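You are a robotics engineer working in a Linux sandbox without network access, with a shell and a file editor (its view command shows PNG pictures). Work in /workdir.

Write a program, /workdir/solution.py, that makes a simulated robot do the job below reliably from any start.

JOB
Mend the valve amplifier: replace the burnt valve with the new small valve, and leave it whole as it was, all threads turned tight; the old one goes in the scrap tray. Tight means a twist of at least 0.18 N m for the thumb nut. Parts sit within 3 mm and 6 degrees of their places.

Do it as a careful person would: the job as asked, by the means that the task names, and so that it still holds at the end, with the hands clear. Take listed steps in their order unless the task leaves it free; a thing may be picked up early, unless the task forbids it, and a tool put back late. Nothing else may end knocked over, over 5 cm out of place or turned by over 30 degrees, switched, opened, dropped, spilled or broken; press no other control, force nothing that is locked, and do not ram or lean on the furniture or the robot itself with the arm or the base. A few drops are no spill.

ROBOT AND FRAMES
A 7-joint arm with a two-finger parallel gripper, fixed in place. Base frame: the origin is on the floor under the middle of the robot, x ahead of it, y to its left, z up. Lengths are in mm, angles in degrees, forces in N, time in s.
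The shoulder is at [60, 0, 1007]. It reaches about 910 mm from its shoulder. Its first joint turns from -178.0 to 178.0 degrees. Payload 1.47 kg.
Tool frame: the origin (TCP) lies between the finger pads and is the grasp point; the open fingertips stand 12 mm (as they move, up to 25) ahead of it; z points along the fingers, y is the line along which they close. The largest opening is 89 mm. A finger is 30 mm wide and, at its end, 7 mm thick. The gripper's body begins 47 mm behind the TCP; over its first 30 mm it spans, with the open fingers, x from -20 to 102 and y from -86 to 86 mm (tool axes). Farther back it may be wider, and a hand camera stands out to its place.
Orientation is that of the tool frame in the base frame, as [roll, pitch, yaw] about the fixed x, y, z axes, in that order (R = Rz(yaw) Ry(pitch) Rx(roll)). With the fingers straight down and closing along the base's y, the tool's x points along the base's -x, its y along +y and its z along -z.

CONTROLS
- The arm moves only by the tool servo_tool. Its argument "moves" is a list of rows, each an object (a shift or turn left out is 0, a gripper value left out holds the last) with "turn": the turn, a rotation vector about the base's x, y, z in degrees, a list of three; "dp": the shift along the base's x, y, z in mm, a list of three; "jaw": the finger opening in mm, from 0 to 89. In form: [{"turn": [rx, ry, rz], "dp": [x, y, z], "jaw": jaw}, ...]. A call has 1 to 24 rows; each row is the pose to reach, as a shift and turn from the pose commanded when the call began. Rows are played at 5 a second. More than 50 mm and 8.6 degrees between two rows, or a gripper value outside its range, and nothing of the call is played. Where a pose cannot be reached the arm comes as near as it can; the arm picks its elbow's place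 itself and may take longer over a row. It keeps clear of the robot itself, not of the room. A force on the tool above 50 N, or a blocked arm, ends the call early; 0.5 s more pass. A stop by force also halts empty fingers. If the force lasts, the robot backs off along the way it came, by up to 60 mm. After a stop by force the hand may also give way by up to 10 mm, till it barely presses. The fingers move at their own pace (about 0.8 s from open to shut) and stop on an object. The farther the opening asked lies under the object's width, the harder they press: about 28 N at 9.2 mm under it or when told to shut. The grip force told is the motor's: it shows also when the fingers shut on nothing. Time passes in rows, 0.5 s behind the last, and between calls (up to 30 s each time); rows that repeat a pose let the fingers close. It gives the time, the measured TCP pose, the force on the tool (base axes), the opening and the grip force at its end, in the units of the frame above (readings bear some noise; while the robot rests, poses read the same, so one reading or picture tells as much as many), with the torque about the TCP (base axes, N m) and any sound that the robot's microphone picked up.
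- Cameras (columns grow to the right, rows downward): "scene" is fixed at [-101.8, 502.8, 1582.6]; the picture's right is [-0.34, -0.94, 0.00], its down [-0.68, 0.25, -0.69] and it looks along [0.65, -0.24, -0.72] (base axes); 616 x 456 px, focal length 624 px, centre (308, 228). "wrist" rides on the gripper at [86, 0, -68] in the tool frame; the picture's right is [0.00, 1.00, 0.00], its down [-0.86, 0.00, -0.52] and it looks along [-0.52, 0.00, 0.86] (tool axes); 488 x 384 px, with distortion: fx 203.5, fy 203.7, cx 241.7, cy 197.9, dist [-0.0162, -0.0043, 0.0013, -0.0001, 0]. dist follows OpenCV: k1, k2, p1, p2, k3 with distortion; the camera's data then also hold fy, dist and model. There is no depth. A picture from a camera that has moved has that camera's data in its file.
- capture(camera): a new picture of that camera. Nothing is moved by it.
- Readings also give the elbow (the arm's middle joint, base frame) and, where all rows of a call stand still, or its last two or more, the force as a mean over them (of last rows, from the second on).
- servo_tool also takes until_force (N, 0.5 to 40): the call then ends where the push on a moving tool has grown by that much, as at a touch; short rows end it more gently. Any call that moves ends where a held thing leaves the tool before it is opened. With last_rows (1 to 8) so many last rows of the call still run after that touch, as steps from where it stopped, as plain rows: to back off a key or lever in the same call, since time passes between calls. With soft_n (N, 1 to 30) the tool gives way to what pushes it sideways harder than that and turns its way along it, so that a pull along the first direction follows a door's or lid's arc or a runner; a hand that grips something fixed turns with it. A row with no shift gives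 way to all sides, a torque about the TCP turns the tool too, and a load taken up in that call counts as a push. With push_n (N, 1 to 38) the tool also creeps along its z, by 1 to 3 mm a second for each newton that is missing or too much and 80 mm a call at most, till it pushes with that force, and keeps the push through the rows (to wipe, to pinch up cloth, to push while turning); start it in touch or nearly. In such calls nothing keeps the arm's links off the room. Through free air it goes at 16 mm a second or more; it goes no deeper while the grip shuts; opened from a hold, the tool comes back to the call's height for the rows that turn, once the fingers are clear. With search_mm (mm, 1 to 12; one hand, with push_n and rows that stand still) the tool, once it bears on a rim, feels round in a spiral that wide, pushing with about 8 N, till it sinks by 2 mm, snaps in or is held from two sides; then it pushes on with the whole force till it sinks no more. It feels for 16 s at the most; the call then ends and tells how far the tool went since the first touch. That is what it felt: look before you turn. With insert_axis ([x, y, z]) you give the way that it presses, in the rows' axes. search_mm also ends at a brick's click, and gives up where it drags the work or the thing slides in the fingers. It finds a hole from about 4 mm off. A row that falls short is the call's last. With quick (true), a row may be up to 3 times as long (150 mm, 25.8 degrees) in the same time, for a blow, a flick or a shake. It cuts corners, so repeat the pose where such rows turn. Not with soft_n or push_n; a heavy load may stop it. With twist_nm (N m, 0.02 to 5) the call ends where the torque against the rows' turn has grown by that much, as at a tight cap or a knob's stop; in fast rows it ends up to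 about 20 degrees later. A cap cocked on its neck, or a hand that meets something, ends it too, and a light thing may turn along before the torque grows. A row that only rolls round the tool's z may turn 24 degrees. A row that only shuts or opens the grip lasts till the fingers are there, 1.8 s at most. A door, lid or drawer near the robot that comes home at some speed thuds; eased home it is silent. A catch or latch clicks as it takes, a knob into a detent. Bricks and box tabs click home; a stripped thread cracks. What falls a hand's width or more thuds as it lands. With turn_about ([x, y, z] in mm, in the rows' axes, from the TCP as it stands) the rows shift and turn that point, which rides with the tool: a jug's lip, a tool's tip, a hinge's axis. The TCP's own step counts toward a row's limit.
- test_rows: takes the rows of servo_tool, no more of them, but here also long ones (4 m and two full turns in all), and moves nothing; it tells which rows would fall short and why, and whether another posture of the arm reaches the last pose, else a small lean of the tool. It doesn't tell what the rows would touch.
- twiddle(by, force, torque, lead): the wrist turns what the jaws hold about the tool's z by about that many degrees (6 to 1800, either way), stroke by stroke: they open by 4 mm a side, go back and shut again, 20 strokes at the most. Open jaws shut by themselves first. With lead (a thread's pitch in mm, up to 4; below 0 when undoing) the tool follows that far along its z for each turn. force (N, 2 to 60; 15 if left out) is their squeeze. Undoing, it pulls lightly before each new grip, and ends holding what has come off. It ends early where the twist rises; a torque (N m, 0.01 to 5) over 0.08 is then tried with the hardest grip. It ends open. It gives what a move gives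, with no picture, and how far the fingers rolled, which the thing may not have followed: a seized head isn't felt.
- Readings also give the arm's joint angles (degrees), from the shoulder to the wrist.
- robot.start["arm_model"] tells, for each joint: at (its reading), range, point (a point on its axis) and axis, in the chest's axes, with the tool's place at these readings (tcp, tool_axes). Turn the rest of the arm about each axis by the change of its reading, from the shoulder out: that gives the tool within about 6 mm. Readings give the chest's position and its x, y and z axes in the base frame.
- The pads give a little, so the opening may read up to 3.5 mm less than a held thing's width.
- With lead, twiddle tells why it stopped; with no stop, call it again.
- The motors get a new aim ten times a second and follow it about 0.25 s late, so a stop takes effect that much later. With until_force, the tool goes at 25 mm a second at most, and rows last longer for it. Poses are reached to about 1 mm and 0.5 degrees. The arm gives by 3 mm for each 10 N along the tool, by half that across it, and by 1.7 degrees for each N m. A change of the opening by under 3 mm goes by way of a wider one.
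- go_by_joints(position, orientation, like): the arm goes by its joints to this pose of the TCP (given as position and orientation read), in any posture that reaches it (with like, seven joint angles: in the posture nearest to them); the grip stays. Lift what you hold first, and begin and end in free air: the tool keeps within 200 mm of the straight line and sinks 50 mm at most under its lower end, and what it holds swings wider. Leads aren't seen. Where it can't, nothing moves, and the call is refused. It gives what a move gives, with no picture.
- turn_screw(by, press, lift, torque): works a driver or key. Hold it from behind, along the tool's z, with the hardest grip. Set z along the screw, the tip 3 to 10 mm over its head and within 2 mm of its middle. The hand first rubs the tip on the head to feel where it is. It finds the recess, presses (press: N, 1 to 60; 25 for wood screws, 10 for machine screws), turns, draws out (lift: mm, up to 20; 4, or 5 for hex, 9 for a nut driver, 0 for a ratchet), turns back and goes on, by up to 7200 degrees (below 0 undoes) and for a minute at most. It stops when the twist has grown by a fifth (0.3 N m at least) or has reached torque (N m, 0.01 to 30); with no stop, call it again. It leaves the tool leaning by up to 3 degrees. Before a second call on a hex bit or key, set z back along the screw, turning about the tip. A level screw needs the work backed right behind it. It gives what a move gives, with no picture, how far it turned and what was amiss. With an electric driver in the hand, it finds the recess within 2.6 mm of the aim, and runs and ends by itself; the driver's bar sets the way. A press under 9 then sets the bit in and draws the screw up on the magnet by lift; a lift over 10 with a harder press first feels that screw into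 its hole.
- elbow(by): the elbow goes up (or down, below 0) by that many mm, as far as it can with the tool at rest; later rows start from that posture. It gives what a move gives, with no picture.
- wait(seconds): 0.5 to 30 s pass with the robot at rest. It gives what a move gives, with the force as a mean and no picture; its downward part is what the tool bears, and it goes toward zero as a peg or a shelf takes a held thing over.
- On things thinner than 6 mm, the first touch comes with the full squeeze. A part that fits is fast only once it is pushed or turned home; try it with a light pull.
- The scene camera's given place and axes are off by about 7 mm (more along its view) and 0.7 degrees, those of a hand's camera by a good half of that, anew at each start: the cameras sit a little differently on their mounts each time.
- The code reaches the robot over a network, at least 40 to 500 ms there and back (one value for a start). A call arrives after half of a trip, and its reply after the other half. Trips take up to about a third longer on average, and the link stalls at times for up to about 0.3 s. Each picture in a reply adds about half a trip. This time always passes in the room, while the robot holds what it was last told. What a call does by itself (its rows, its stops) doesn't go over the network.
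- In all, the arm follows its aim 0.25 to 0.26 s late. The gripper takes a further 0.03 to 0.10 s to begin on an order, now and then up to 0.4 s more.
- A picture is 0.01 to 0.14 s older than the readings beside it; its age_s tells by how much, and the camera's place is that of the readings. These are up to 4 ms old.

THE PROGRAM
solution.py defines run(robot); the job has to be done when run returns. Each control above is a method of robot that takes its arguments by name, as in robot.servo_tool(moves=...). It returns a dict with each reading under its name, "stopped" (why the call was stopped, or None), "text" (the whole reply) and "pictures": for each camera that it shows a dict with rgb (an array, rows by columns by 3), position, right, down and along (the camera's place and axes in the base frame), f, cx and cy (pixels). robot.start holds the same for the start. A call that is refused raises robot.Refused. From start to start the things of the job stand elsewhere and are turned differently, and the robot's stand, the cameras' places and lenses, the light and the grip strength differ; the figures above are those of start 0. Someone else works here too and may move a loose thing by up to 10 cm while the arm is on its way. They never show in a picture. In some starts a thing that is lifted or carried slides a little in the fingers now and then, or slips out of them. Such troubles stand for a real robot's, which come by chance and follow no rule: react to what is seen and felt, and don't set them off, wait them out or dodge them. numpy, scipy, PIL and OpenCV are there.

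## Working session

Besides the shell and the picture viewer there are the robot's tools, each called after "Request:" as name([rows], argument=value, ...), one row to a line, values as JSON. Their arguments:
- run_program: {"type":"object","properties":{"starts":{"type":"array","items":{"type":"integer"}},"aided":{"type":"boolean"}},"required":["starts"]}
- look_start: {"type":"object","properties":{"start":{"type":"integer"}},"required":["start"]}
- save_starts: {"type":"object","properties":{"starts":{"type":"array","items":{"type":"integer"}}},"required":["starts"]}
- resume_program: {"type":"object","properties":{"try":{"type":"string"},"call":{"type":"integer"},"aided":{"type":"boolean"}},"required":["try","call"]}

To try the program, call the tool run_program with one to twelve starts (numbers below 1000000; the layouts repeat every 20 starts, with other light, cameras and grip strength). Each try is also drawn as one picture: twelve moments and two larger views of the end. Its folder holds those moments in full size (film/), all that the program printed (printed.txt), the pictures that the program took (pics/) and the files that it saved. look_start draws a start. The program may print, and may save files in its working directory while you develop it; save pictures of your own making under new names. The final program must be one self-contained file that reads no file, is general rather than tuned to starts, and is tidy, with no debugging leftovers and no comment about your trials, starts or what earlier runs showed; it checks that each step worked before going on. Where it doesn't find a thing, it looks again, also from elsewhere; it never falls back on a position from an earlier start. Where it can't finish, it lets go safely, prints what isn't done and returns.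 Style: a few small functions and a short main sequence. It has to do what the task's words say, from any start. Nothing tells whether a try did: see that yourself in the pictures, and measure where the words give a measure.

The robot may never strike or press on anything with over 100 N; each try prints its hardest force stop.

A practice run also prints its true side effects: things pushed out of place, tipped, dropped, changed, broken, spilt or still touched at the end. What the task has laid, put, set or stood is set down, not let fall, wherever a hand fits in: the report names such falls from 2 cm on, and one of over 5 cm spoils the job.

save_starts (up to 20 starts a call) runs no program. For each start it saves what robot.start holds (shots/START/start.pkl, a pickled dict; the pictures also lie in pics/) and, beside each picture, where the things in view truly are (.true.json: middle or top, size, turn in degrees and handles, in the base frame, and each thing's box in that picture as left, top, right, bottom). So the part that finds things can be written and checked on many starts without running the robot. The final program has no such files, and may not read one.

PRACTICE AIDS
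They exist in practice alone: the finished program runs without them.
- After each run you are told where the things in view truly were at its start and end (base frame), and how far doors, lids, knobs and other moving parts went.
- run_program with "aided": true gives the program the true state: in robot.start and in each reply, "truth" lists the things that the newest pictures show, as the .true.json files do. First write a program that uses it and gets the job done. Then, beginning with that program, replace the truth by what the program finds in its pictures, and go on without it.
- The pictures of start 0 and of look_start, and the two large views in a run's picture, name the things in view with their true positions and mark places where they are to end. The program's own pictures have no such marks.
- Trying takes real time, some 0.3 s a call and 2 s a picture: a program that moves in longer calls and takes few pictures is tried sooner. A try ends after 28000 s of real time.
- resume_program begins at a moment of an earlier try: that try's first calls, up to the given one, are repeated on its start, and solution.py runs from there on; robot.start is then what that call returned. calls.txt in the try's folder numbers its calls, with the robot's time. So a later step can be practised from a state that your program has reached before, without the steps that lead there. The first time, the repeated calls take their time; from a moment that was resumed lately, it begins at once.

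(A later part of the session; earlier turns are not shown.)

```bash
cd /workdir && cat src/c_amp.py src/d_mat.py src/e_parts.py
```

```text
# ---------------------------------------------------------------- finding the amplifier

ON_TABLE = np.array([30, 30, 0, 0, 0, 30])


def amp_boxes(caged):
    """What may stand on the chassis and hide it."""
    nuts = [(x - 13, x + 13, y - 13, y + 13, DECK, 892) for x, y in STUDS]
    return FIXTURES + ([(-90, 90, -53, -3, DECK, CAGE_TOP), *nuts] if caged else [(-54, -26, -42, -14, DECK, 865)])


def deck_guesses(view, near, span):
    """The poses within span of near where a bright rectangle the size of the deck is best outlined."""
    bright = np.clip(view.grey / np.percentile(view.grey, 45) - 1.3, 0, 1)
    half = int(math.hypot(*DECK_SIZE) / 2 + 12) // 3
    steps = 3.0 * np.arange(-half - span // 3, half + span // 3 + 1)
    plane = grid(near[0] + steps, near[1] + steps, DECK)
    flat = (view.sample(bright, plane) * view.shows(plane)).astype(np.float32)
    patch = grid(*[3.0 * np.arange(-half, half + 1)] * 2, 0)
    headings, scores = np.arange(0, 180, 3), []
    for heading in headings:
        out = (np.abs(patch @ turn(heading * UP))[..., :2] - np.array(DECK_SIZE) / 2).max(-1)
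        inner, outer = (out > -8) & (out < -1), (out > 1) & (out < 8)
        model = inner / inner.sum() - outer / outer.sum()
        scores.append(cv2.matchTemplate(flat, model.astype(np.float32), cv2.TM_CCORR))
    scores = np.array(scores)
    for _ in range(10):
        k, row, col = np.unravel_index(scores.argmax(), scores.shape)
        yield from (level_pose(plane[row + half, col + half], headings[k] + flip) for flip in (0, 180))
        scores[np.arange(k - 3, k + 4) % len(headings), max(row - 4, 0):row + 5, max(col - 4, 0):col + 5] = -1


def amp_sight(view, amp, caged, label):
    """The edges of the deck, and if asked those of the cage's label, that this view shows."""
    points, normals = rectangle(DECK_SIZE, DECK * UP, 4)
    beyond = np.sum((amp.inward(view.eye) - points) * normals, 1)
    keep = ((beyond < 2) | (beyond > 70)) & view.shows(amp.outward(points), [(amp, amp_boxes(caged))], border=12)
    points, normals = points[keep], normals[keep]
    if label:
        more, outward = rectangle(LABEL_SIZE, at(CAGE_MIDDLE, CAGE_TOP + 1), 3)
        keep = view.shows(amp.outward(more), border=12)
        points, normals = np.vstack([points, more[keep]]), np.vstack([normals, outward[keep]])
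    return Sight(view, view.grey, points, normals)


def fit_amp(view, amp, caged, label=False):
    """The amplifier's pose near a guess, and the share of its outline that was confirmed."""
    for _ in range(2):
        sight = amp_sight(view, amp, caged, label)
        if len(sight.points) < 45 or np.count_nonzero(sight.normals[:, :2], axis=0).min() < 8:
            return amp, 0.0
        amp, quality = fit_outline([sight], amp, ON_TABLE)
        if quality < 0.4:
            break
    return amp, quality


def amp_colours(view, amp, caged):
    """How well the colours bear out a pose: a green deck and, on the cage, a bright label."""
    deck = grid(np.arange(-104, 105, 6), np.arange(-64, 65, 6), DECK).reshape(-1, 3)
    deck = amp.outward(deck[~hidden(amp.inward(view.eye), deck, amp_boxes(caged), 3)])
    green = np.log((view.rgb[..., 1] + 10) / (view.rgb[..., 0] + 10))
    share = np.mean((view.sample(green, deck) > np.median(green) + 0.08) & view.shows(deck))
    if not caged:
        return share
    rings = [amp.outward(rectangle(size, at(CAGE_MIDDLE, CAGE_TOP), 3)[0]) for size in ((32, 22), (56, 42))]
    label, top = (np.median(view.sample(view.rgb[..., 0], ring)) + 10 for ring in rings)
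    return share * np.clip(np.log(label / top) / 0.25, 0, 1)


def search_amp(view, near, span, caged, heading=None):
    """The likeliest pose of the amplifier and its score; a rough heading or the label tells front from back."""
    fits = [fit_amp(view, guess, caged, caged) for guess in deck_guesses(view, near, span)
            if heading is None or abs(wrap(guess.heading - heading)) < 80]
    fits = [(amp, quality * amp_colours(view, amp, caged)) for amp, quality in fits]
    return max(fits, key=lambda fit: fit[1], default=(None, 0.0))


def calibrate(views, amp):
    """The amplifier's pose and the camera's mount, from views at several heights and headings."""
    mount = np.zeros(6)
    for least in (0.25, 0.45):
        fits = [(view, *search_amp(view, amp.position, 21, True, amp.heading)) for view in views]
        fits = [(view, own) for view, own, quality in fits if quality > least]
        if len(fits) < 3:
            raise Trouble('the amplifier is not seen well enough')
        for slack in (3, 0.5):
            edges = [find_edges(amp_sight(view, own, True, True), own, 3) for view, own in fits]
            amp, mount, _ = solve_pose(edges, amp, ON_TABLE, slack, mount)
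            fits = [(view, amp) for view, _ in fits]
        for view in views:
            view.correct(mount)
    return amp, mount


# ---------------------------------------------------------------- the mat and what lies on it

CELL, MAT_DEPTH, CLUTTER_HEIGHT = 2.5, 322, 29
MAT_GRID = grid(np.arange(-700, 560, CELL), np.arange(-315, -4, CELL), TABLE)


def find_mat(views, amp):
    """A frame on the mat's back edge behind the amplifier: x to the right, y toward the leaflet."""
    solids, best = [(amp, [CHASSIS] + amp_boxes(True))], (-1.0, None)
    levels = [np.log(view.grey + 8) for view in views]
    for heading in bearing_of(amp.position) - 90 + np.arange(-42, 42.1):
        frame = level_pose(amp.position, heading)
        plane = frame.outward(grid(np.arange(-450, 301, 10), np.arange(40, 340, 2), TABLE))
        rise = np.zeros(len(plane) - 4)
        for view, level in zip(views, levels):
            shown, bright = view.shows(plane, solids, 4), view.sample(level, plane)
            rise += (np.clip(bright[4:] - bright[:-4], 0, 1) * shown[4:] * shown[:-4]).sum(1)
        if rise.max() > best[0]:
            best = (rise.max(), frame @ Pose((0, 44 + 2 * rise.argmax(), 0)))
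    return best[1]


def disc(size):
    return cv2.getStructuringElement(cv2.MORPH_ELLIPSE, (int(size / CELL) | 1,) * 2)


def large_things(view, plane, shown):
    """The cells where this view shows something large that is brighter or more coloured than the mat."""
    if not shown.any():
        return shown
    colour = np.log(view.sample(view.rgb, plane) + 12)
    level = colour.max(2)
    ground = cv2.morphologyEx(np.where(shown, level, 9), cv2.MORPH_OPEN, np.ones((61, 61)))
    tint = colour[..., 0] - colour[..., 2]
    odd = (level > np.maximum(ground, np.median(level[shown])) + 0.5) | (np.abs(tint - np.median(tint[shown])) > 0.3)
    odd = ndimage.binary_fill_holes(cv2.morphologyEx((odd & shown).astype(np.uint8), cv2.MORPH_CLOSE, disc(6)))
    labels, _ = ndimage.label(odd, np.ones((3, 3)))
    return odd & (np.bincount(labels.ravel())[labels] * CELL ** 2 > 1500)


def find_clutter(views, mat, solids):
    """The cells of the mat that most views of them show covered, short of its back edge."""
    plane = mat.outward(MAT_GRID + 8 * UP)
    shown = [view.shows(plane, solids) for view in views]
    covered = [large_things(view, plane, cells) for view, cells in zip(views, shown)]
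    return (np.sum(covered, 0) > 0.6 * np.sum(shown, 0)) & (MAT_GRID[..., 1] < -22)


def standing_out(views, plane, solids, brass):
    """How much each cell stands out in all views: as a small yellow thing, or by its edges."""
    total, weights = np.zeros(plane.shape[:2]), np.zeros(plane.shape[:2])
    for view in views:
        shown = view.shows(plane, solids, 6)
        if brass:
            cue = view.sample(view.golden, plane)
            cue = cue - cv2.morphologyEx(cue, cv2.MORPH_OPEN, disc(40))
        else:
            shown &= cv2.dilate(large_things(view, plane, shown).astype(np.uint8), disc(16)) == 0
            cue = np.minimum(view.sample(np.linalg.norm(view.slopes, axis=-1), plane), 0.1)
        share = ndimage.gaussian_filter(shown.astype(float), 3)
        weight = np.maximum(share - 0.3, 0) * (400 / np.linalg.norm(plane - view.eye, axis=-1)) ** 2
        total += weight * ndimage.gaussian_filter(cue * shown, 3) / np.maximum(share, 0.3)
        weights += weight
    return total / (weights + 0.3)


def peaks(score, plane, count):
    """The points with the highest scores, well apart from each other."""
    for _ in range(count):
        point = plane[np.unravel_index(score.argmax(), score.shape)]
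        score = score * (apart(plane, point) > 30)
        yield point


def find_tray(view, mat):
    """The red tray's pose, or None."""
    plane = mat.outward(grid(np.arange(-700, 700, CELL), np.arange(-380, 120, CELL), TABLE + 24))
    red, green, blue = np.moveaxis(view.sample(view.rgb, plane), -1, 0)
    mask = view.shows(plane) & (red > 1.5 * green + 15) & (green - blue < 0.22 * (red - blue))
    mask = ndimage.binary_fill_holes(cv2.morphologyEx(mask.astype(np.uint8), cv2.MORPH_CLOSE, disc(15)))
    labels, count = ndimage.label(cv2.morphologyEx(mask.astype(np.uint8), cv2.MORPH_OPEN, disc(20)))
    for label in range(1, count + 1):
        middle, size, heading = cv2.minAreaRect(plane[labels == label][:, :2].astype(np.float32))
        if 108 < max(size) < 145 and 88 < min(size) < 125:
            return level_pose(middle, heading + 90 * (size[1] > size[0]))
    return None


# ---------------------------------------------------------------- the kinds of parts

STANDING, LYING, ON_SIDE, HEAD_DOWN = np.eye(3), turn([0, 90, 0]), turn([90, 0, 0]), turn([180, 0, 0])


def turns_left(axes):
    """How many quarter turns of the hand a part with these axes is from standing."""
    return (1, 2, 2 * (axes[2, 2] < 0))[np.abs(axes[2]).argmax()]


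class Kind:
    """A kind of part. Its frame lies in its middle, with z up when it stands.

    grip is the height of the TCP over its foot. A round part has a profile of (height, radius),
    and the radii of the rings that show on its foot and on its head.
    """

    def __init__(self, size, grip, profile=(), rings=((), ())):
        self.half, self.grip, self.profile, self.rings = np.array(size) / 2, grip, profile, rings
        self.box = np.outer(self.half, (-1, 1)).ravel()

    def resting(self, point, heading, attitude=STANDING):
        """The spot of a part that rests on a point."""
        return Pose(point, turn(heading * UP) @ attitude).raised(np.abs(attitude[2]) @ self.half)

    def solid(self, spot):
        corners = spot.outward(skin([self.box], 200))
        middle, (length, width), heading = cv2.minAreaRect(corners[:, :2].astype(np.float32))
        return level_pose(middle, heading), [(-length / 2, length / 2, -width / 2, width / 2, TABLE, corners[:, 2].max())]


VALVE = Kind((21, 21, 54), 46, [(7, 9), (9, 10.5), (43, 10.5), (47, 9), (50, 5.5), (51, 2)])
CAN = Kind((28, 28, 65), 54, [(0, 14), (65, 14)], ((14, 12.5), (14, 4.5)))
NUT = Kind((25.4, 25.4, 16), 27, [(0, 8), (5, 14), (16, 14)])
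CAGE = Kind((180, 50, 76), 62)


# ---------------------------------------------------------------- finding round parts

CIRCLE = np.array([at(unit(angle), 0) for angle in range(0, 360, 12)])


def trace(pixels, count):
    """Points spread along the hull of some pixels, and its outward normals."""
    hull = cv2.convexHull(pixels.astype(np.float32))[:, 0].astype(float)
    hull = np.vstack([hull, hull[:1]])
    run = np.concatenate([[0], np.cumsum(np.linalg.norm(np.diff(hull, axis=0), axis=1))])
    steps = np.linspace(0, run[-1], count, endpoint=False)
    pixels = np.stack([np.interp(steps, run, hull[:, k]) for k in (0, 1)], 1)
    normals = (np.roll(pixels, -1, 0) - np.roll(pixels, 1, 0))[:, ::-1] * [1, -1]
    normals /= np.linalg.norm(normals, axis=1, keepdims=True) + 1e-9
    return pixels, normals * np.sign(np.sum(normals * (pixels - pixels.mean(0))))


def outline(view, kind, spot):
    """Pixels and normals along a round part's silhouette and along the rings on the end that is in view."""
    def circle(z, radius):
        return view.project(spot.outward(radius * CIRCLE + z * UP))

    eye = spot.inward(view.eye)
    loops = [trace(np.vstack([circle(height - kind.half[2], radius) for height, radius in kind.profile]), 40)]
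    if abs(eye[2]) > 0.5 * np.linalg.norm(eye):
        end = np.sign(eye[2]) * kind.half[2]
        loops += [trace(circle(end, radius), int(8 + radius)) for radius in kind.rings[int(end > 0)]]
    return map(np.vstack, zip(*loops))


def outline_match(view, kind, spot, shifts):
    """How well the picture shows the part's outline, with calm around it, at each shift of spot."""
    slopes = view.golden_slopes if kind is NUT else view.slopes
    pixels, normals = outline(view, kind, spot)
    pixels = pixels + (view.project(spot.position + shifts) - view.project(spot.position))[:, None]
    on, out = read_pixels(slopes, pixels), read_pixels(slopes, pixels + 3 * normals)
    across, along = np.abs((on * normals).sum(-1)), np.abs((on * normals[:, ::-1] * [1, -1]).sum(-1))
    edge, busy = np.maximum(across - 0.7 * along, 0), np.linalg.norm(out, axis=-1)
    return (edge / (edge + 0.04) - 0.6 * busy / (busy + 0.08)).mean(1)


def fit_round(views, kind, guesses, reach, expected):
    """The spot within reach of one of the guesses that matches best, and its match; an expected axis breaks ties."""
    def best(spots, reach, step):
        shifts = grid(*[np.arange(-reach, reach + step / 2, step)] * 2, 0).reshape(-1, 3)
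        match = np.array([np.mean([outline_match(view, kind, spot, shifts) for view in views], 0) for spot in spots])
        k = np.argmax(match.max(1) + [0.02 * spot.axes[:, 2] @ expected for spot in spots])
        return Pose(spots[k].position + shifts[match[k].argmax()], spots[k].axes), match[k].max()

    spot, match = best(guesses, reach, 1.5)
    for step in (0.75, 0.25):
        angles = step * np.arange(-12, 13, 4) if turns_left(spot.axes) == 1 else [0]
        spot, match = best([Pose(spot.position, turn(angle * UP) @ spot.axes) for angle in angles], 4 * step, step)
    return spot, match


def dome_first(views, spot):
    """The spot of a lying valve, headed toward the crosswise rim of its dome, away from its thin pins."""
    middle, axis = spot.position, spot.axes[:, 2]
    a, b = np.meshgrid(np.arange(-28, 28.1, 0.5), np.arange(-10, 10.1, 0.5))
    ends, lead = np.sign(a) * (np.abs(a) >= 13), 0.0
    for view in views:
        side = np.cross(view.eye - middle, axis)
        patch = middle + (a[..., None] + 2) * axis + b[..., None] * side / np.linalg.norm(side)
        level = np.log(view.sample(view.grey, patch) + 10)
        rim = np.abs(np.gradient(level, axis=1)) * ends
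        pins = np.minimum(ndimage.white_tophat(level, (7, 1)), 0.2) * ends
        lead += (rim[np.abs(b) <= 3].mean() - 2.5 * pins[np.abs(b) <= 7].mean()) / np.sum((view.eye - middle) ** 2)
    return spot if lead > 0 else spot @ Pose(4 * UP, HEAD_DOWN)


# ---------------------------------------------------------------- finding the cage by its label

LABEL, IN_HAND = 39 * UP, np.array([10, 5, 10, 1, 2, 3])
LABEL_EDGE, LABEL_INSIDE, LABEL_OUTSIDE = (rectangle(np.add(LABEL_SIZE, more), LABEL, 2) for more in (-0.3, -5, 7))


def facing(views, spot, solids=()):
    """The views that show the label of a cage at this spot."""
    rays = [spot.inward(view.eye) - LABEL for view in views]
    return [view for view, ray in zip(views, rays)
            if ray[2] > 0.2 * np.linalg.norm(ray) and view.shows(spot.outward([LABEL]), solids, 8, 20)[0]]


def label_contrast(views, spot, solids=()):
    """How much yellower the label of a cage at this spot is than what is round it, summed over the views."""
    inside, outside = spot.outward(LABEL_INSIDE[0]), spot.outward(LABEL_OUTSIDE[0])
    return sum(np.mean(view.sample(view.golden, inside)) - np.mean(view.sample(view.golden, outside)) - 0.15
               for view in facing(views, spot, solids))


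def fit_label(views, spot, freedom):
    """The cage's spot near a guess, with its triangle toward y, and the share of the label's edge confirmed."""
    spot, quality = fit_outline([Sight(view, view.yellow, *LABEL_EDGE) for view in views], spot, freedom)
    apex, base = (spot.outward(grid(np.arange(-12, 13), side * np.arange(7, 12), LABEL[2])) for side in (1, -1))
    lead = sum(np.mean(view.sample(view.yellow, apex) - view.sample(view.yellow, base)) for view in views)
    return spot if lead > 0 else spot @ Pose(np.zeros(3), turn(180 * UP)), quality


def cage_guesses(views, near):
    """Resting spots near a point that would put the label on something yellow."""
    for attitude, level in ((STANDING, TABLE), (STANDING, DECK + 6), (ON_SIDE, TABLE), (LYING, TABLE)):
        height = CAGE.resting(level * UP, 0, attitude).outward(LABEL)[2]
        plane = grid(*[middle + np.arange(-180, 180, CELL) for middle in near[:2]], height)
        for view in views:
            yellow = ndimage.gaussian_filter(view.sample(view.golden, plane) * view.shows(plane), 4)
            for point, heading in itertools.product(peaks(yellow, plane, 4), range(0, 360, 20)):
                yield Pose(point, turn(heading * UP) @ attitude) @ Pose(-LABEL)


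def find_cage(views, near, solids):
    """The likeliest spot of the cage near a point, and the share of the label's edge confirmed."""
    fits = []
    for guess in sorted(cage_guesses(views, near), key=lambda spot: -label_contrast(views, spot, solids))[:6]:
        upward = np.abs(guess.axes[2]) > 0.5
        freedom = np.concatenate([np.where(upward, 1, 20), np.where(upward, 20, 1)])
        fits.append(fit_label(facing(views, guess, solids), guess, freedom))
    return max(fits, key=lambda fit: fit[1] * label_contrast(views, fit[0], solids))
```

```bash
cd /workdir && cat src/f_room.py src/g_arm.py
```

```text
# ---------------------------------------------------------------- room for the hand

BODY = np.vstack([skin(HAND[:1] + FITTINGS), skin(HAND[1:], 18)])
LEAFLET_LEAN = math.radians(28)
WRIST_RANGE = 130


def within_reach(pose, spare=6):
    flange = pose.outward(-269 * UP) - at(SHOULDER, 1007)
    along = flange @ pose.axes[:, 2]
    return math.hypot(along, np.linalg.norm(flange - along * pose.axes[:, 2]) - 76) < 649 - spare


class Room:
    """What the hand has to keep clear of: solids, low clutter on the mat and the leaning leaflet."""

    def __init__(self, mat, clutter, solids, leaflet_foot):
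        self.mat, self.solids, self.leaflet_foot = mat, solids, leaflet_foot
        self.spacing = CELL * (ndimage.distance_transform_edt(~clutter) - ndimage.distance_transform_edt(clutter))

    def gap(self, points):
        """Each point's distance from the nearest obstacle."""
        on_mat, height = self.mat.inward(points), points[..., 2] - TABLE
        gap = math.sin(LEAFLET_LEAN) * height - math.cos(LEAFLET_LEAN) * (on_mat[..., 1] - self.leaflet_foot)
        aside = read_pixels(self.spacing, (on_mat[..., :2] - MAT_GRID[0, 0, :2]) / CELL)
        above = height - CLUTTER_HEIGHT
        gap = np.minimum(gap, np.where(above > 0, np.hypot(np.maximum(aside, 0), above), aside))
        for pose, boxes in self.solids:
            own = pose.inward(points)
            for box in boxes:
                out = np.maximum(box[0::2] - own, own - box[1::2])
                gap = np.minimum(gap, np.linalg.norm(np.maximum(out, 0), axis=-1) + np.minimum(out.max(-1), 0))
        return gap

    def top(self, points, margin=0):
        """The height of the table or the highest solid within margin of each point."""
        top = TABLE
        for pose, boxes in self.solids:
            x, y, _ = np.moveaxis(pose.inward(points), -1, 0)
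            for x0, x1, y0, y1, _, z in boxes:
                top = np.maximum(top, z * ((x0 - margin < x) & (x < x1 + margin) & (y0 - margin < y) & (y < y1 + margin)))
        return top

    def lacking(self, points, margin=20):
        """How far the points have to rise to pass over everything by a margin."""
        leaflet = (self.mat.inward(points)[:, 1] - self.leaflet_foot) / math.tan(LEAFLET_LEAN)
        ground = np.maximum(self.top(points, margin), TABLE + np.clip(leaflet, CLUTTER_HEIGHT, 270))
        return np.max(ground + margin - points[:, 2])

    def clearance(self, pose, opening):
        """The open hand's least distance from anything at a pose."""
        if not within_reach(pose) or abs(pose.roll) > WRIST_RANGE + 1:
            return -math.inf
        body, fingers = pose.outward(BODY), pose.outward(skin(finger_boxes(opening)))
        return min(self.gap(body).min(), self.gap(fingers).min(), body[:, 2].min() - TABLE)

    def parking(self, kind, attitude, near):
        """Free spots on the mat for a part in this attitude, the best first."""
        points = self.mat.outward(grid(np.arange(-480, 301, 20), np.arange(-290, -30, 20), TABLE + 10)).reshape(-1, 3)
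        points = points[(apart(points) > 350) & (apart(points) < 640)]
        length, width, _ = np.abs(attitude) @ kind.half
        options = []
        for roll in range(-120, 121, 20):
            headings = [bearing_of(point) + roll for point in points]
            along = np.array([at(unit(heading), 0) for heading in headings])
            spine = points[:, None] + along[:, None] * np.linspace(-1, 1, 5)[:, None] * (length - width)
            inside = self.mat.inward(spine)[..., 1].min(1) + MAT_DEPTH
            score = np.minimum(np.minimum(self.gap(spine).min(1), inside) - 1.3 * width, 70)
            options += zip(score - 0.06 * apart(points, near) - 0.03 * abs(roll), points, headings)
        options.sort(key=lambda option: -option[0])
        return (kind.resting(at(point, TABLE), heading, attitude) for score, point, heading in options if score > -15)


# ---------------------------------------------------------------- ways to hold a part

class Grasp:
    """A way to hold a part: the hand's pose, and the attitude, seen along its heading, to set it down in."""

    def __init__(self, kind, spot, pose, attitude, slack=20):
        self.kind, self.pose, self.attitude = kind, pose, attitude
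        self.hold = pose.inverse() @ spot
        self.width = 2 * kind.half[np.abs(self.hold.axes[1]).argmax()]
        self.opening = min(self.width + slack, 89)
        self.upright = turns_left(attitude) == 0 and self.hold.axes[2, 2] < -0.99

    def pose_for(self, spot):
        """The hand's pose that brings the part to a spot."""
        return spot @ self.hold.inverse()


def finger_corner(lean):
    """The lowest corner of a leaning finger, from the TCP, with x along the heading."""
    return hand_pose(np.zeros(3), 0, lean).outward([-15 * np.sign(lean), 0, 25])


def standing_grips(kind):
    """(cost, TCP from the part's middle, lean) for a part that stands."""
    for lean, lift in itertools.product((0, 15, 30, 45), (0, 10)[:1 + (kind is not NUT)]):
        height = max(kind.grip + lift - lean / 3, 2 - finger_corner(lean)[2])
        yield lean + 30 * (lean > 0) + lift, (height - kind.half[2]) * UP, lean


def fallen_grips(kind, attitude):
    """The same for a fallen part, with the TCP outside its nearer face."""
    half = np.abs(attitude) @ kind.half
    for lean, along, lift in itertools.product((50, 30, 0, -25), (0,) if attitude[2, 2] else (-7, 6), (0, 3)):
        x, _, z = (along, 0, lift - min(half[2] - 2, 12)) - finger_corner(lean)
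        point = (min(x, -half[0] - 3), 0, z) if half[0] < half[2] else (x, 0, max(z, half[2] + 3))
        yield abs(lean) / 5 + 3 * lift + along / 2, point, lean


def grasps(kind, spot):
    """Ways to hold a part at a spot, with their costs. Leaning by 50, the hand can give it a quarter turn."""
    directions = np.vstack([np.eye(3), -np.eye(3)])
    up = directions[(directions @ spot.axes[2]).argmax()]
    for ahead in directions:
        attitude = np.array([ahead, np.cross(up, ahead), up])
        if not 0 < np.abs(attitude[1]) @ kind.half < 40 or (kind.profile and attitude[1, 2]):
            continue
        for cost, point, lean in fallen_grips(kind, attitude) if turns_left(attitude) else standing_grips(kind):
            tool = Pose(np.zeros(3), attitude.T) @ hand_pose(point, 0, lean)
            after = min([attitude, LYING @ attitude][:1 + (lean == 50)], key=turns_left)
            if not (np.abs(tool.outward(BODY)) < kind.half + 4).all(1).any():
                for slack in (20, 8):
                    yield cost + 60 * turns_left(after) - slack / 2, Grasp(kind, spot, spot @ tool, after, slack)


def choose_grasp(room, kind, spot, missed=()):
    """The best way to hold a part, shunning the headings at which it was missed; None if there is no room."""
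    yaws = range(0, 90, 15) if kind.profile and turns_left(spot.axes) != 1 else [0]
    best, choice = -math.inf, None
    for cost, grasp in (option for yaw in yaws for option in grasps(kind, spot @ Pose(np.zeros(3), turn(yaw * UP)))):
        cost += abs(grasp.pose.roll) / 30 + 20 * sum(abs(wrap(grasp.pose.heading - miss)) < 30 for miss in missed)
        if 20 - cost > best:
            gap = room.clearance(grasp.pose, grasp.opening)
            score = min(gap, 20) - 15 * max(6 - gap, 0) - cost
            if gap > -6 and score > best:
                best, choice = score, grasp
    return choice


def choose_parking(room, grasp, near):
    """A free spot for a held part, from which it can be taken on toward standing."""
    kind, turns = grasp.kind, turns_left(grasp.attitude)
    for spot in room.parking(kind, grasp.attitude, near):
        pose = grasp.pose_for(spot)
        if within_reach(pose, 25) and room.clearance(pose, grasp.opening) > 10:
            onward = choose_grasp(room, kind, spot)
            if onward and (turns_left(onward.attitude) < turns or onward.upright):
                return spot
    raise Trouble('there is no room on the mat')


# ---------------------------------------------------------------- moving the arm

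TRAVEL, OPEN = 975.0, 89.0
STILL = np.zeros(3)


def reaching(pose):
    """The pose, tilted outward and then drawn in as far as the arm needs to reach it."""
    outward = at(unit(bearing_of(pose.position)), 0)
    for step in range(400):
        tilt, inward = min(step / 2, 30), max(step - 60, 0) * 2
        reached = Pose(pose.position - inward * outward, turn(tilt * np.cross(outward, UP)) @ pose.axes)
        if within_reach(reached):
            break
    return reached


def path(start, end):
    """Poses from one to another, round the robot and within the range of its wrist."""
    tilts = [turn_between(np.eye(3), hand_pose(STILL, pose.heading).axes.T @ pose.axes) for pose in (start, end)]
    nearest, poses = min(340, apart(start.position), apart(end.position)), []
    for share in np.linspace(0, 1, 121):
        position = start.position + share * (end.position - start.position)
        position[:2] = polar(bearing_of(position), max(apart(position), nearest))
        heading = bearing_of(position) + start.roll + share * (end.roll - start.roll)
        poses.append(hand_pose(position, heading) @ Pose(STILL, turn(tilts[0] + share * (tilts[1] - tilts[0]))))
    return poses


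def paced(poses, step):
    """Of the poses along a path, one for each row, eased at both ends."""
    poses = [reaching(pose) for pose in poses]
    costs = [max(np.linalg.norm(b.position - a.position) / step, np.linalg.norm(turn_between(a.axes, b.axes)) / 6.5)
             for a, b in zip(poses, poses[1:])]
    run = np.concatenate([[0], np.cumsum(costs)])
    speeds = [0.5] + [1] * max(math.ceil(run[-1] - 1), 0) + [0.5]
    marks = run[-1] * np.cumsum(speeds) / sum(speeds)
    return [poses[k] for k in np.abs(run - marks[:-1, None]).argmin(1)] + poses[-1:]


class Arm:
    """The arm, its gripper and its camera. Guarded moves tell whether their guard ended them."""

    def __init__(self, robot):
        self.robot, self.reply = robot, robot.start
        self.jaw, self.mount = OPEN, np.zeros(6)
        self.load = self.grasp = None

    @property
    def pose(self):
        return Pose(self.reply['position'], Rotation.from_euler('xyz', self.reply['orientation'], degrees=True).as_matrix())

    @property
    def push(self):
        """The upward force on the tool."""
        return self.reply.get('mean force', self.reply['wrist_force'])[2]

    @property
    def width(self):
        return self.reply['gripper_width']

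    def play(self, rows, **guard):
        """Run rows of (shift, turn) and make sure that the load is still held."""
        moves = [{'dp': shift.tolist(), 'turn': roll.tolist(), 'jaw': float(self.jaw)} for shift, roll in rows]
        self.reply = self.robot.servo_tool(moves=moves, **guard)
        if self.load and self.width < self.grasp.width - 6:
            part, self.load = self.load, None
            part.fitted, part.lost_at = False, self.pose.position
            raise Trouble(f'the {part.name} slipped out of the fingers')
        if 'out of reach' in self.reply['text'] or (self.reply['stopped'] and not guard):
            raise Trouble(f'the arm fell short: {self.reply["stopped"] or "out of reach"}')
        return bool(self.reply['stopped'])

    def follow(self, poses, **guard):
        for first in range(0, len(poses), 24):
            here = self.pose
            rows = [(pose.position - here.position, turn_between(here.axes, pose.axes)) for pose in poses[first:first + 24]]
            if self.play(rows, **guard):
                return True
        return False

    def glide(self, *stations, step=35, **guard):
        legs = zip((self.pose, *stations), stations)
        return self.follow([pose for leg in legs for pose in paced(path(*leg), step)], **guard)

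    def travel(self, pose, opening=OPEN):
        """Bring the empty hand up, across and down."""
        if self.pose.z < TRAVEL - 5:
            self.glide(self.pose.at_height(TRAVEL))
        self.jaw = opening
        self.glide(*[pose.at_height(TRAVEL)] * int(pose.z < TRAVEL - 5), pose)

    def swing(self, pose):
        """Go to a pose by the joints, with the elbow up."""
        angles = Rotation.from_matrix(pose.axes).as_euler('xyz', degrees=True)
        self.reply = self.robot.go_by_joints(position=pose.position.tolist(), orientation=angles.tolist(),
                                             like=[bearing_of(pose.position), 10, 0, 80, 0, 80, -pose.roll])

    def settle(self, pose):
        """In free air, correct the pose until it reads as it should."""
        pose = reaching(pose)
        for _ in range(2):
            miss, twist = pose.position - self.pose.position, turn_between(self.pose.axes, pose.axes)
            if np.linalg.norm(miss[:2]) < 0.7 and abs(miss[2]) < 1.2 and np.linalg.norm(twist) < 0.6:
                break
            self.play([(miss * (1 - 0.4 / max(np.linalg.norm(miss), 0.4)), twist)])

    def lift(self, by, step, rest=0, **guard):
        """Move straight up or down from the last aim, then rest for some rows."""
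        heights = np.linspace(0, by, math.ceil(abs(by) / step) + 1)[1:].tolist() + [by] * rest
        return self.play([(height * UP, STILL) for height in heights], **guard)

    def rest(self, rows=3, **guard):
        return self.play([(STILL, STILL)] * rows, **guard)

    def roll(self, angle, lead=0.0, **guard):
        """Turn about the vertical, rising by lead for each turn."""
        angles = np.linspace(0, angle, math.ceil(abs(angle) / 23.9) + 1)[1:]
        return self.play([(lead * a / 360 * UP, a * UP) for a in angles], **guard)

    def set_jaw(self, opening):
        self.jaw = opening
        self.rest(2)

    def grip(self, part, grasp):
        self.set_jaw(grasp.width - 11)
        if not -4.5 < self.width - grasp.width < 2.5:
            self.set_jaw(grasp.opening)
            raise Trouble(f'the {part.name} is not between the fingers')
        self.load, self.grasp = part, grasp

    def release(self):
        self.load = None
        self.set_jaw(self.grasp.opening)

    def look(self):
        return View(self.robot.capture(camera='wrist')['pictures']['wrist'], self.pose, self.width, self.mount)

    def look_from(self, pose):
        self.travel(pose)
        return self.look()
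```

```bash
cd /workdir && cat src/h_bench.py src/z_dev.py
```

```text
# ---------------------------------------------------------------- looking over the bench

class Part:
    """A part, where its foot sits on the amplifier, the force that seats it and what is known of where it is."""

    def __init__(self, name, kind, seat, force, fitted=True):
        self.name, self.kind, self.seat, self.force, self.fitted = name, kind, seat, force, fitted
        self.spot = self.lost_at = None
        self.missed = []


class Bench:
    """The arm, and what it has seen of the amplifier, the mat, the tray and the parts."""

    def __init__(self, robot):
        self.arm = Arm(robot)
        self.amp = self.mat = self.tray = None
        self.clutter, self.bumps = np.zeros(MAT_GRID.shape[:2], bool), []
        self.nuts = [Part('thumb nut', NUT, at(stud, CAGE_TOP), 7) for stud in STUDS]
        self.cage = Part('cage', CAGE, at(CAGE_MIDDLE, DECK), 7)
        self.can = Part('shield can', CAN, at(SOCKET, DECK), 9)
        self.old = Part('burnt valve', VALVE, at(SOCKET, DECK + 5), 13)
        self.new = Part('new valve', VALVE, at(SOCKET, DECK + 5), 13, fitted=False)
        self.parts = [*self.nuts, self.cage, self.can, self.old, self.new]

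    def home(self, part):
        return self.amp @ part.kind.resting(part.seat, 0)

    def known(self, but=None):
        """The kinds and spots of the parts that are not held or lost."""
        spots = [(part.kind, self.home(part) if part.fitted else part.spot) for part in self.parts if part is not but]
        return [(kind, spot) for kind, spot in spots if spot]

    def solids(self, but=None):
        return [(self.amp, [CHASSIS] + FIXTURES)] + [kind.solid(spot) for kind, spot in self.known(but)] + self.bumps

    def room(self, but=None):
        """The obstacles but for one part; the leaflet's foot can only lie behind that part."""
        behind = self.mat.inward(but.spot.position)[1] + 25 if but and but.spot else -math.inf
        return Room(self.mat, self.clutter, self.solids(but), max(behind, -8))


def overview(bench, bearing):
    """A picture of the bench from high up."""
    arm = bench.arm
    (arm.travel if bench.amp else arm.swing)(hand_pose(at(polar(bearing, 480), 1140), bearing, 20))
    return arm.look()


def find_amp(bench, bearing):
    """Scan round from a bearing until the amplifier is seen straight ahead; give that picture."""
    caged = bench.cage.fitted
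    for aim in bearing + np.array([0, 30, -30, 60, -60, 100, -100, 140, -140]):
        for _ in range(3 * (abs(aim) < 170)):
            view = overview(bench, aim)
            amp, score = search_amp(view, polar(aim, 520), 300, caged, None if caged else bench.amp.heading)
            note('find_amp', aim, score)
            if score < 0.3:
                break
            if score > 0.55 and abs(bearing_of(amp.position) - aim) < 10:
                bench.amp = amp
                return view
            aim = bearing_of(amp.position)
    raise Trouble('the amplifier is not to be seen')


def survey(bench):
    """Find the amplifier, calibrate the hand's camera on it and find the mat and the tray."""
    arm, scene = bench.arm, bench.arm.robot.start['pictures']['scene']
    eye, along = np.array(scene['position']), np.array(scene['along'])
    views = [find_amp(bench, bearing_of(eye + along * (DECK - eye[2]) / along[2]))]
    middle = bench.home(bench.cage).position
    for height, roll in ((1060, 0), (TRAVEL, -80), (TRAVEL, 0), (TRAVEL, 80)):
        views.append(arm.look_from(hand_pose(at(middle, height), bearing_of(middle) + roll)))
    bench.amp, arm.mount = calibrate(views, bench.amp)
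    bench.mat = find_mat(views, bench.amp)
    bench.tray = find_tray(views[0], bench.mat)


def check_amp(bench):
    """Measure the amplifier's pose anew, with the camera over its front edge."""
    for _ in range(3):
        view = bench.arm.look_from(bench.amp @ hand_pose((0, -118, TRAVEL), 90, 20))
        amp, quality = fit_amp(view, bench.amp, bench.cage.fitted)
        note('amp', amp.position - bench.amp.position, amp.heading - bench.amp.heading, quality)
        if quality > 0.75:
            bench.amp = amp
            return
        find_amp(bench, bearing_of(bench.amp.position))
    raise Trouble('the amplifier is not seen well enough')


def check_tray(bench):
    """Measure the tray's pose from above, and look for it afar if it is not there."""
    for aside in (0, -25, 25, -50, 50):
        if bench.tray:
            bench.tray = find_tray(bench.arm.look_from(over(bench.tray.position, TRAVEL)), bench.mat)
            if bench.tray:
                return
        bench.tray = find_tray(overview(bench, bearing_of(bench.amp.position) + aside), bench.mat)
    raise Trouble('the scrap tray is not to be seen')


def over(point, height, roll=0, lean=0):
    """A pose to look from, over a point or as near to it as the arm comes with ease."""
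    bearing = bearing_of(point)
    return hand_pose(at(polar(bearing, np.clip(apart(point), 280, 740)), height), bearing + roll, lean)


def sweep(bench):
    """Pictures all along the mat; they renew the map of its clutter."""
    views = [bench.arm.look_from(over(bench.mat.outward((x, -90, 0)), 1000, 0, 12)) for x in (200, 20, -160, -340)]
    bench.clutter = find_clutter(views, bench.mat, bench.solids())
    return views


def views_around(bench, point):
    """Slanting pictures of a point from four sides."""
    room, views = bench.room(), []
    for roll in (-125, -45, 45, 125):
        heading = bearing_of(point) + roll
        points = [point[:2] + distance * unit(heading) for distance in (115, 60, 0)]
        poses = [over(p, 1000, wrap(heading - bearing_of(p))) for p in points]
        free = [pose for pose in poses if room.gap(reaching(pose).outward(BODY)).min() > 40]
        views.append(bench.arm.look_from((free or poses[-1:])[0]))
    return views


def close_views(bench, point):
    """Pictures of a point from close above, from two sides."""
    room = bench.room()
    for rolls in ((0, -70), (0, 70), (50, 110), (-50, -110), (-100, 100)):
        poses = [over(point, max(925, point[2] + 100), roll) for roll in rolls]
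        if all(room.gap(reaching(pose).outward(BODY)).min() > 15 for pose in poses):
            break
    return [bench.arm.look_from(pose) for pose in poses]


def side_views(bench, spot):
    """Pictures across a round part from both sides, from as low as there is room."""
    room, views = bench.room(), []
    along = heading_of(spot.axes[:, 2]) if turns_left(spot.axes) == 1 else bearing_of(spot.position)
    for side in (90, -90):
        poses = [hand_pose(spot.position + height * UP, along + side) for height in (90, 115, 140, 165)]
        views += [bench.arm.look_from(pose) for pose in [p for p in poses if room.clearance(p, OPEN) > 12][:1]]
    return views


def inspect_round(bench, kind, near, expected):
    """Look closely for a round part near a point; give its spot, or None."""
    room, attitudes = bench.room(), [(0, STANDING), *((heading, LYING) for heading in range(0, 360, 15))]
    attitudes += [(0, HEAD_DOWN)] * (kind is not VALVE)
    for _ in range(2):
        point = at(near, room.top(at(near, 0)))
        views = close_views(bench, point)
        spot, match = fit_round(views, kind, [kind.resting(point, *attitude) for attitude in attitudes], 24, expected)
        note('inspect', point, spot.position, spot.axes[:, 2], match)
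        near = spot.position
        if match < 0.35 or room.top(near) > spot.z:
            return None
        if apart(point, near) < 15:
            break
    views += side_views(bench, spot)
    point = at(near, point[2])
    spot, match = fit_round(views, kind, [kind.resting(point, *attitude) for attitude in attitudes], 6, expected)
    note('closer', spot.position, spot.axes[:, 2], match, len(views))
    return dome_first(views, spot) if kind is VALVE and turns_left(spot.axes) else spot


def inspect_cage(bench, near):
    """Look for the cage from all round a point; give its spot, or None."""
    for _ in range(3):
        spot, quality = find_cage(views_around(bench, near), near, bench.solids())
        note('cage', near, spot.position, spot.heading, spot.axes[2], quality)
        if quality < 0.5:
            return None
        if apart(near, spot.position) < 50:
            return spot if quality > 0.7 else None
        near = spot.position
    return None


def promising(bench, kind, views, near, count):
    """The points, on the mat or on what stands there, where the views most suggest a round part."""
    plane = bench.mat.outward(MAT_GRID)
    plane[..., 2] = bench.room().top(plane) + 10
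    score = standing_out(views, plane, bench.solids(), kind is NUT) * (apart(plane) < 830)
    for _, spot in bench.known():
        score *= apart(plane, spot.position) > 28
    return peaks(score if near is None else score / (1 + (apart(plane, near) / 200) ** 2), plane, count)


def places_to_look(bench, kind, near):
    """Where a part was last, then round about there, then all over the mat."""
    if near is not None:
        yield near
    if kind is CAGE:
        yield from sorted(bench.mat.outward([(x, -160, 0) for x in (-360, -180, 0, 180)]), key=lambda p: apart(p, near))
        return
    if near is not None:
        yield from promising(bench, kind, views_around(bench, near), near, 3)
    yield from promising(bench, kind, sweep(bench), near, 6)


def locate(bench, part):
    """Make sure of where a loose part is."""
    expected = part.spot.axes[:, 2] if part.spot else UP
    if part.spot:
        part.spot, part.lost_at = None, part.spot.position
    for point in places_to_look(bench, part.kind, part.lost_at):
        part.spot = inspect_cage(bench, point) if part.kind is CAGE else inspect_round(bench, part.kind, point, expected)
        if part.spot:
            part.lost_at = None
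            return
    raise Trouble(f'the {part.name} is not to be found')


def hold_by_label(arm, hold):
    """How the upright cage sits between the fingers, or None if its label is not about where it should be."""
    views = [arm.look()]
    guesses = [arm.pose @ Pose(drop * UP) @ hold for drop in range(-9, 22, 3)]
    spot, quality = fit_label(views, max(guesses, key=lambda spot: label_contrast(views, spot)), IN_HAND)
    seen = arm.pose.inverse() @ spot
    note('hold', seen.position, turn_between(hold.axes, seen.axes), quality)
    pitch = turn_between(hold.axes, seen.axes) * (0, 1, 0)
    return Pose(seen.position * (1, 0, 1), turn(pitch) @ hold.axes) if quality > 0.6 else None


# ---- development only
import pickle, traceback, time
LOG, PICS = [], []
def fmt(x):
    if isinstance(x, (tuple, list, np.ndarray)): return '[' + ' '.join(fmt(y) for y in x) + ']'
    if isinstance(x, (float, np.floating)): return ('%.2f' % x) if abs(x) < 10 else ('%.1f' % x)
    return str(x)
def note(*a): LOG.append('  # ' + ' '.join(fmt(x) for x in a))
class Proxy:
    def __init__(s, robot): s.r, s.start, s.Refused, s.n, s.last = robot, robot.start, robot.Refused, 0, robot.start
    def __getattr__(s, name):
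        def call(**kw):
            r = getattr(s.r, name)(**kw); s.n += 1
            where = '>'.join(f.name for f in traceback.extract_stack()[:-1] if f.name not in ('run', '_run', 'attempt', 'play', 'follow', '<module>', '<genexpr>', '<lambda>') and 'solution' in f.filename)
            if name == 'capture':
                p = dict(r['pictures'][kw['camera']]); p['rgb'] = cv2.imencode('.png', np.asarray(p['rgb'], np.uint8))[1]
                PICS.append(dict(n=s.n, where=where, pic=p, truth=r.get('truth'), position=s.last['position'], orientation=s.last['orientation'], width=s.last['gripper_width'], mount=BENCH[0].arm.mount, amp=pl(BENCH[0].amp), mat=pl(BENCH[0].mat), load=BENCH[0].arm.load and BENCH[0].arm.load.name, caged=BENCH[0].cage.fitted))
                LOG.append(f'{s.n} {where} PIC {len(PICS) - 1} ' + ' '.join('%s%s' % (t['name'].split()[-1], fmt([int(v) for v in t.get('centre', t.get('top'))] + [int(t.get('yaw', 0)), t.get('tilt', 0)])) for t in r.get('truth') or []))
            elif 'position' in r:
                s.last = r
                extra = [l for l in r['text'].split('\n') if not l.startswith(('t:', 'position', 'orientation', 'wrist_force', 'mean force', 'ft_torque', 'gripper_width', 'finger_force', 'joint angles', 'chest', 'elbow', 'joints allow', 'stops so far', 'truth'))]
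                LOG.append(f"{s.n} {where} t{r['t']:.0f} {fmt(r['position'])} F{fmt(r.get('mean force', r['wrist_force']))} T{r['ft_torque'][2]} w{r['gripper_width']} J{fmt([int(j) for j in r['joint angles']])} " + ' | '.join(extra)[:260])
            return r
        return call
BENCH = []
def pl(p): return p and (*p.position[:2], p.heading)
_Bench = Bench
def Bench(robot):
    BENCH.append(_Bench(robot)); return BENCH[0]
_run = run
def run(robot):
    try:
        _run(Proxy(robot))
    except Exception:
        LOG.append(traceback.format_exc()); print(traceback.format_exc()[-400:])
    open('log.txt', 'w').write('\n'.join(LOG) + '\n'); pickle.dump(PICS, open('pics.pkl', 'wb'))
```

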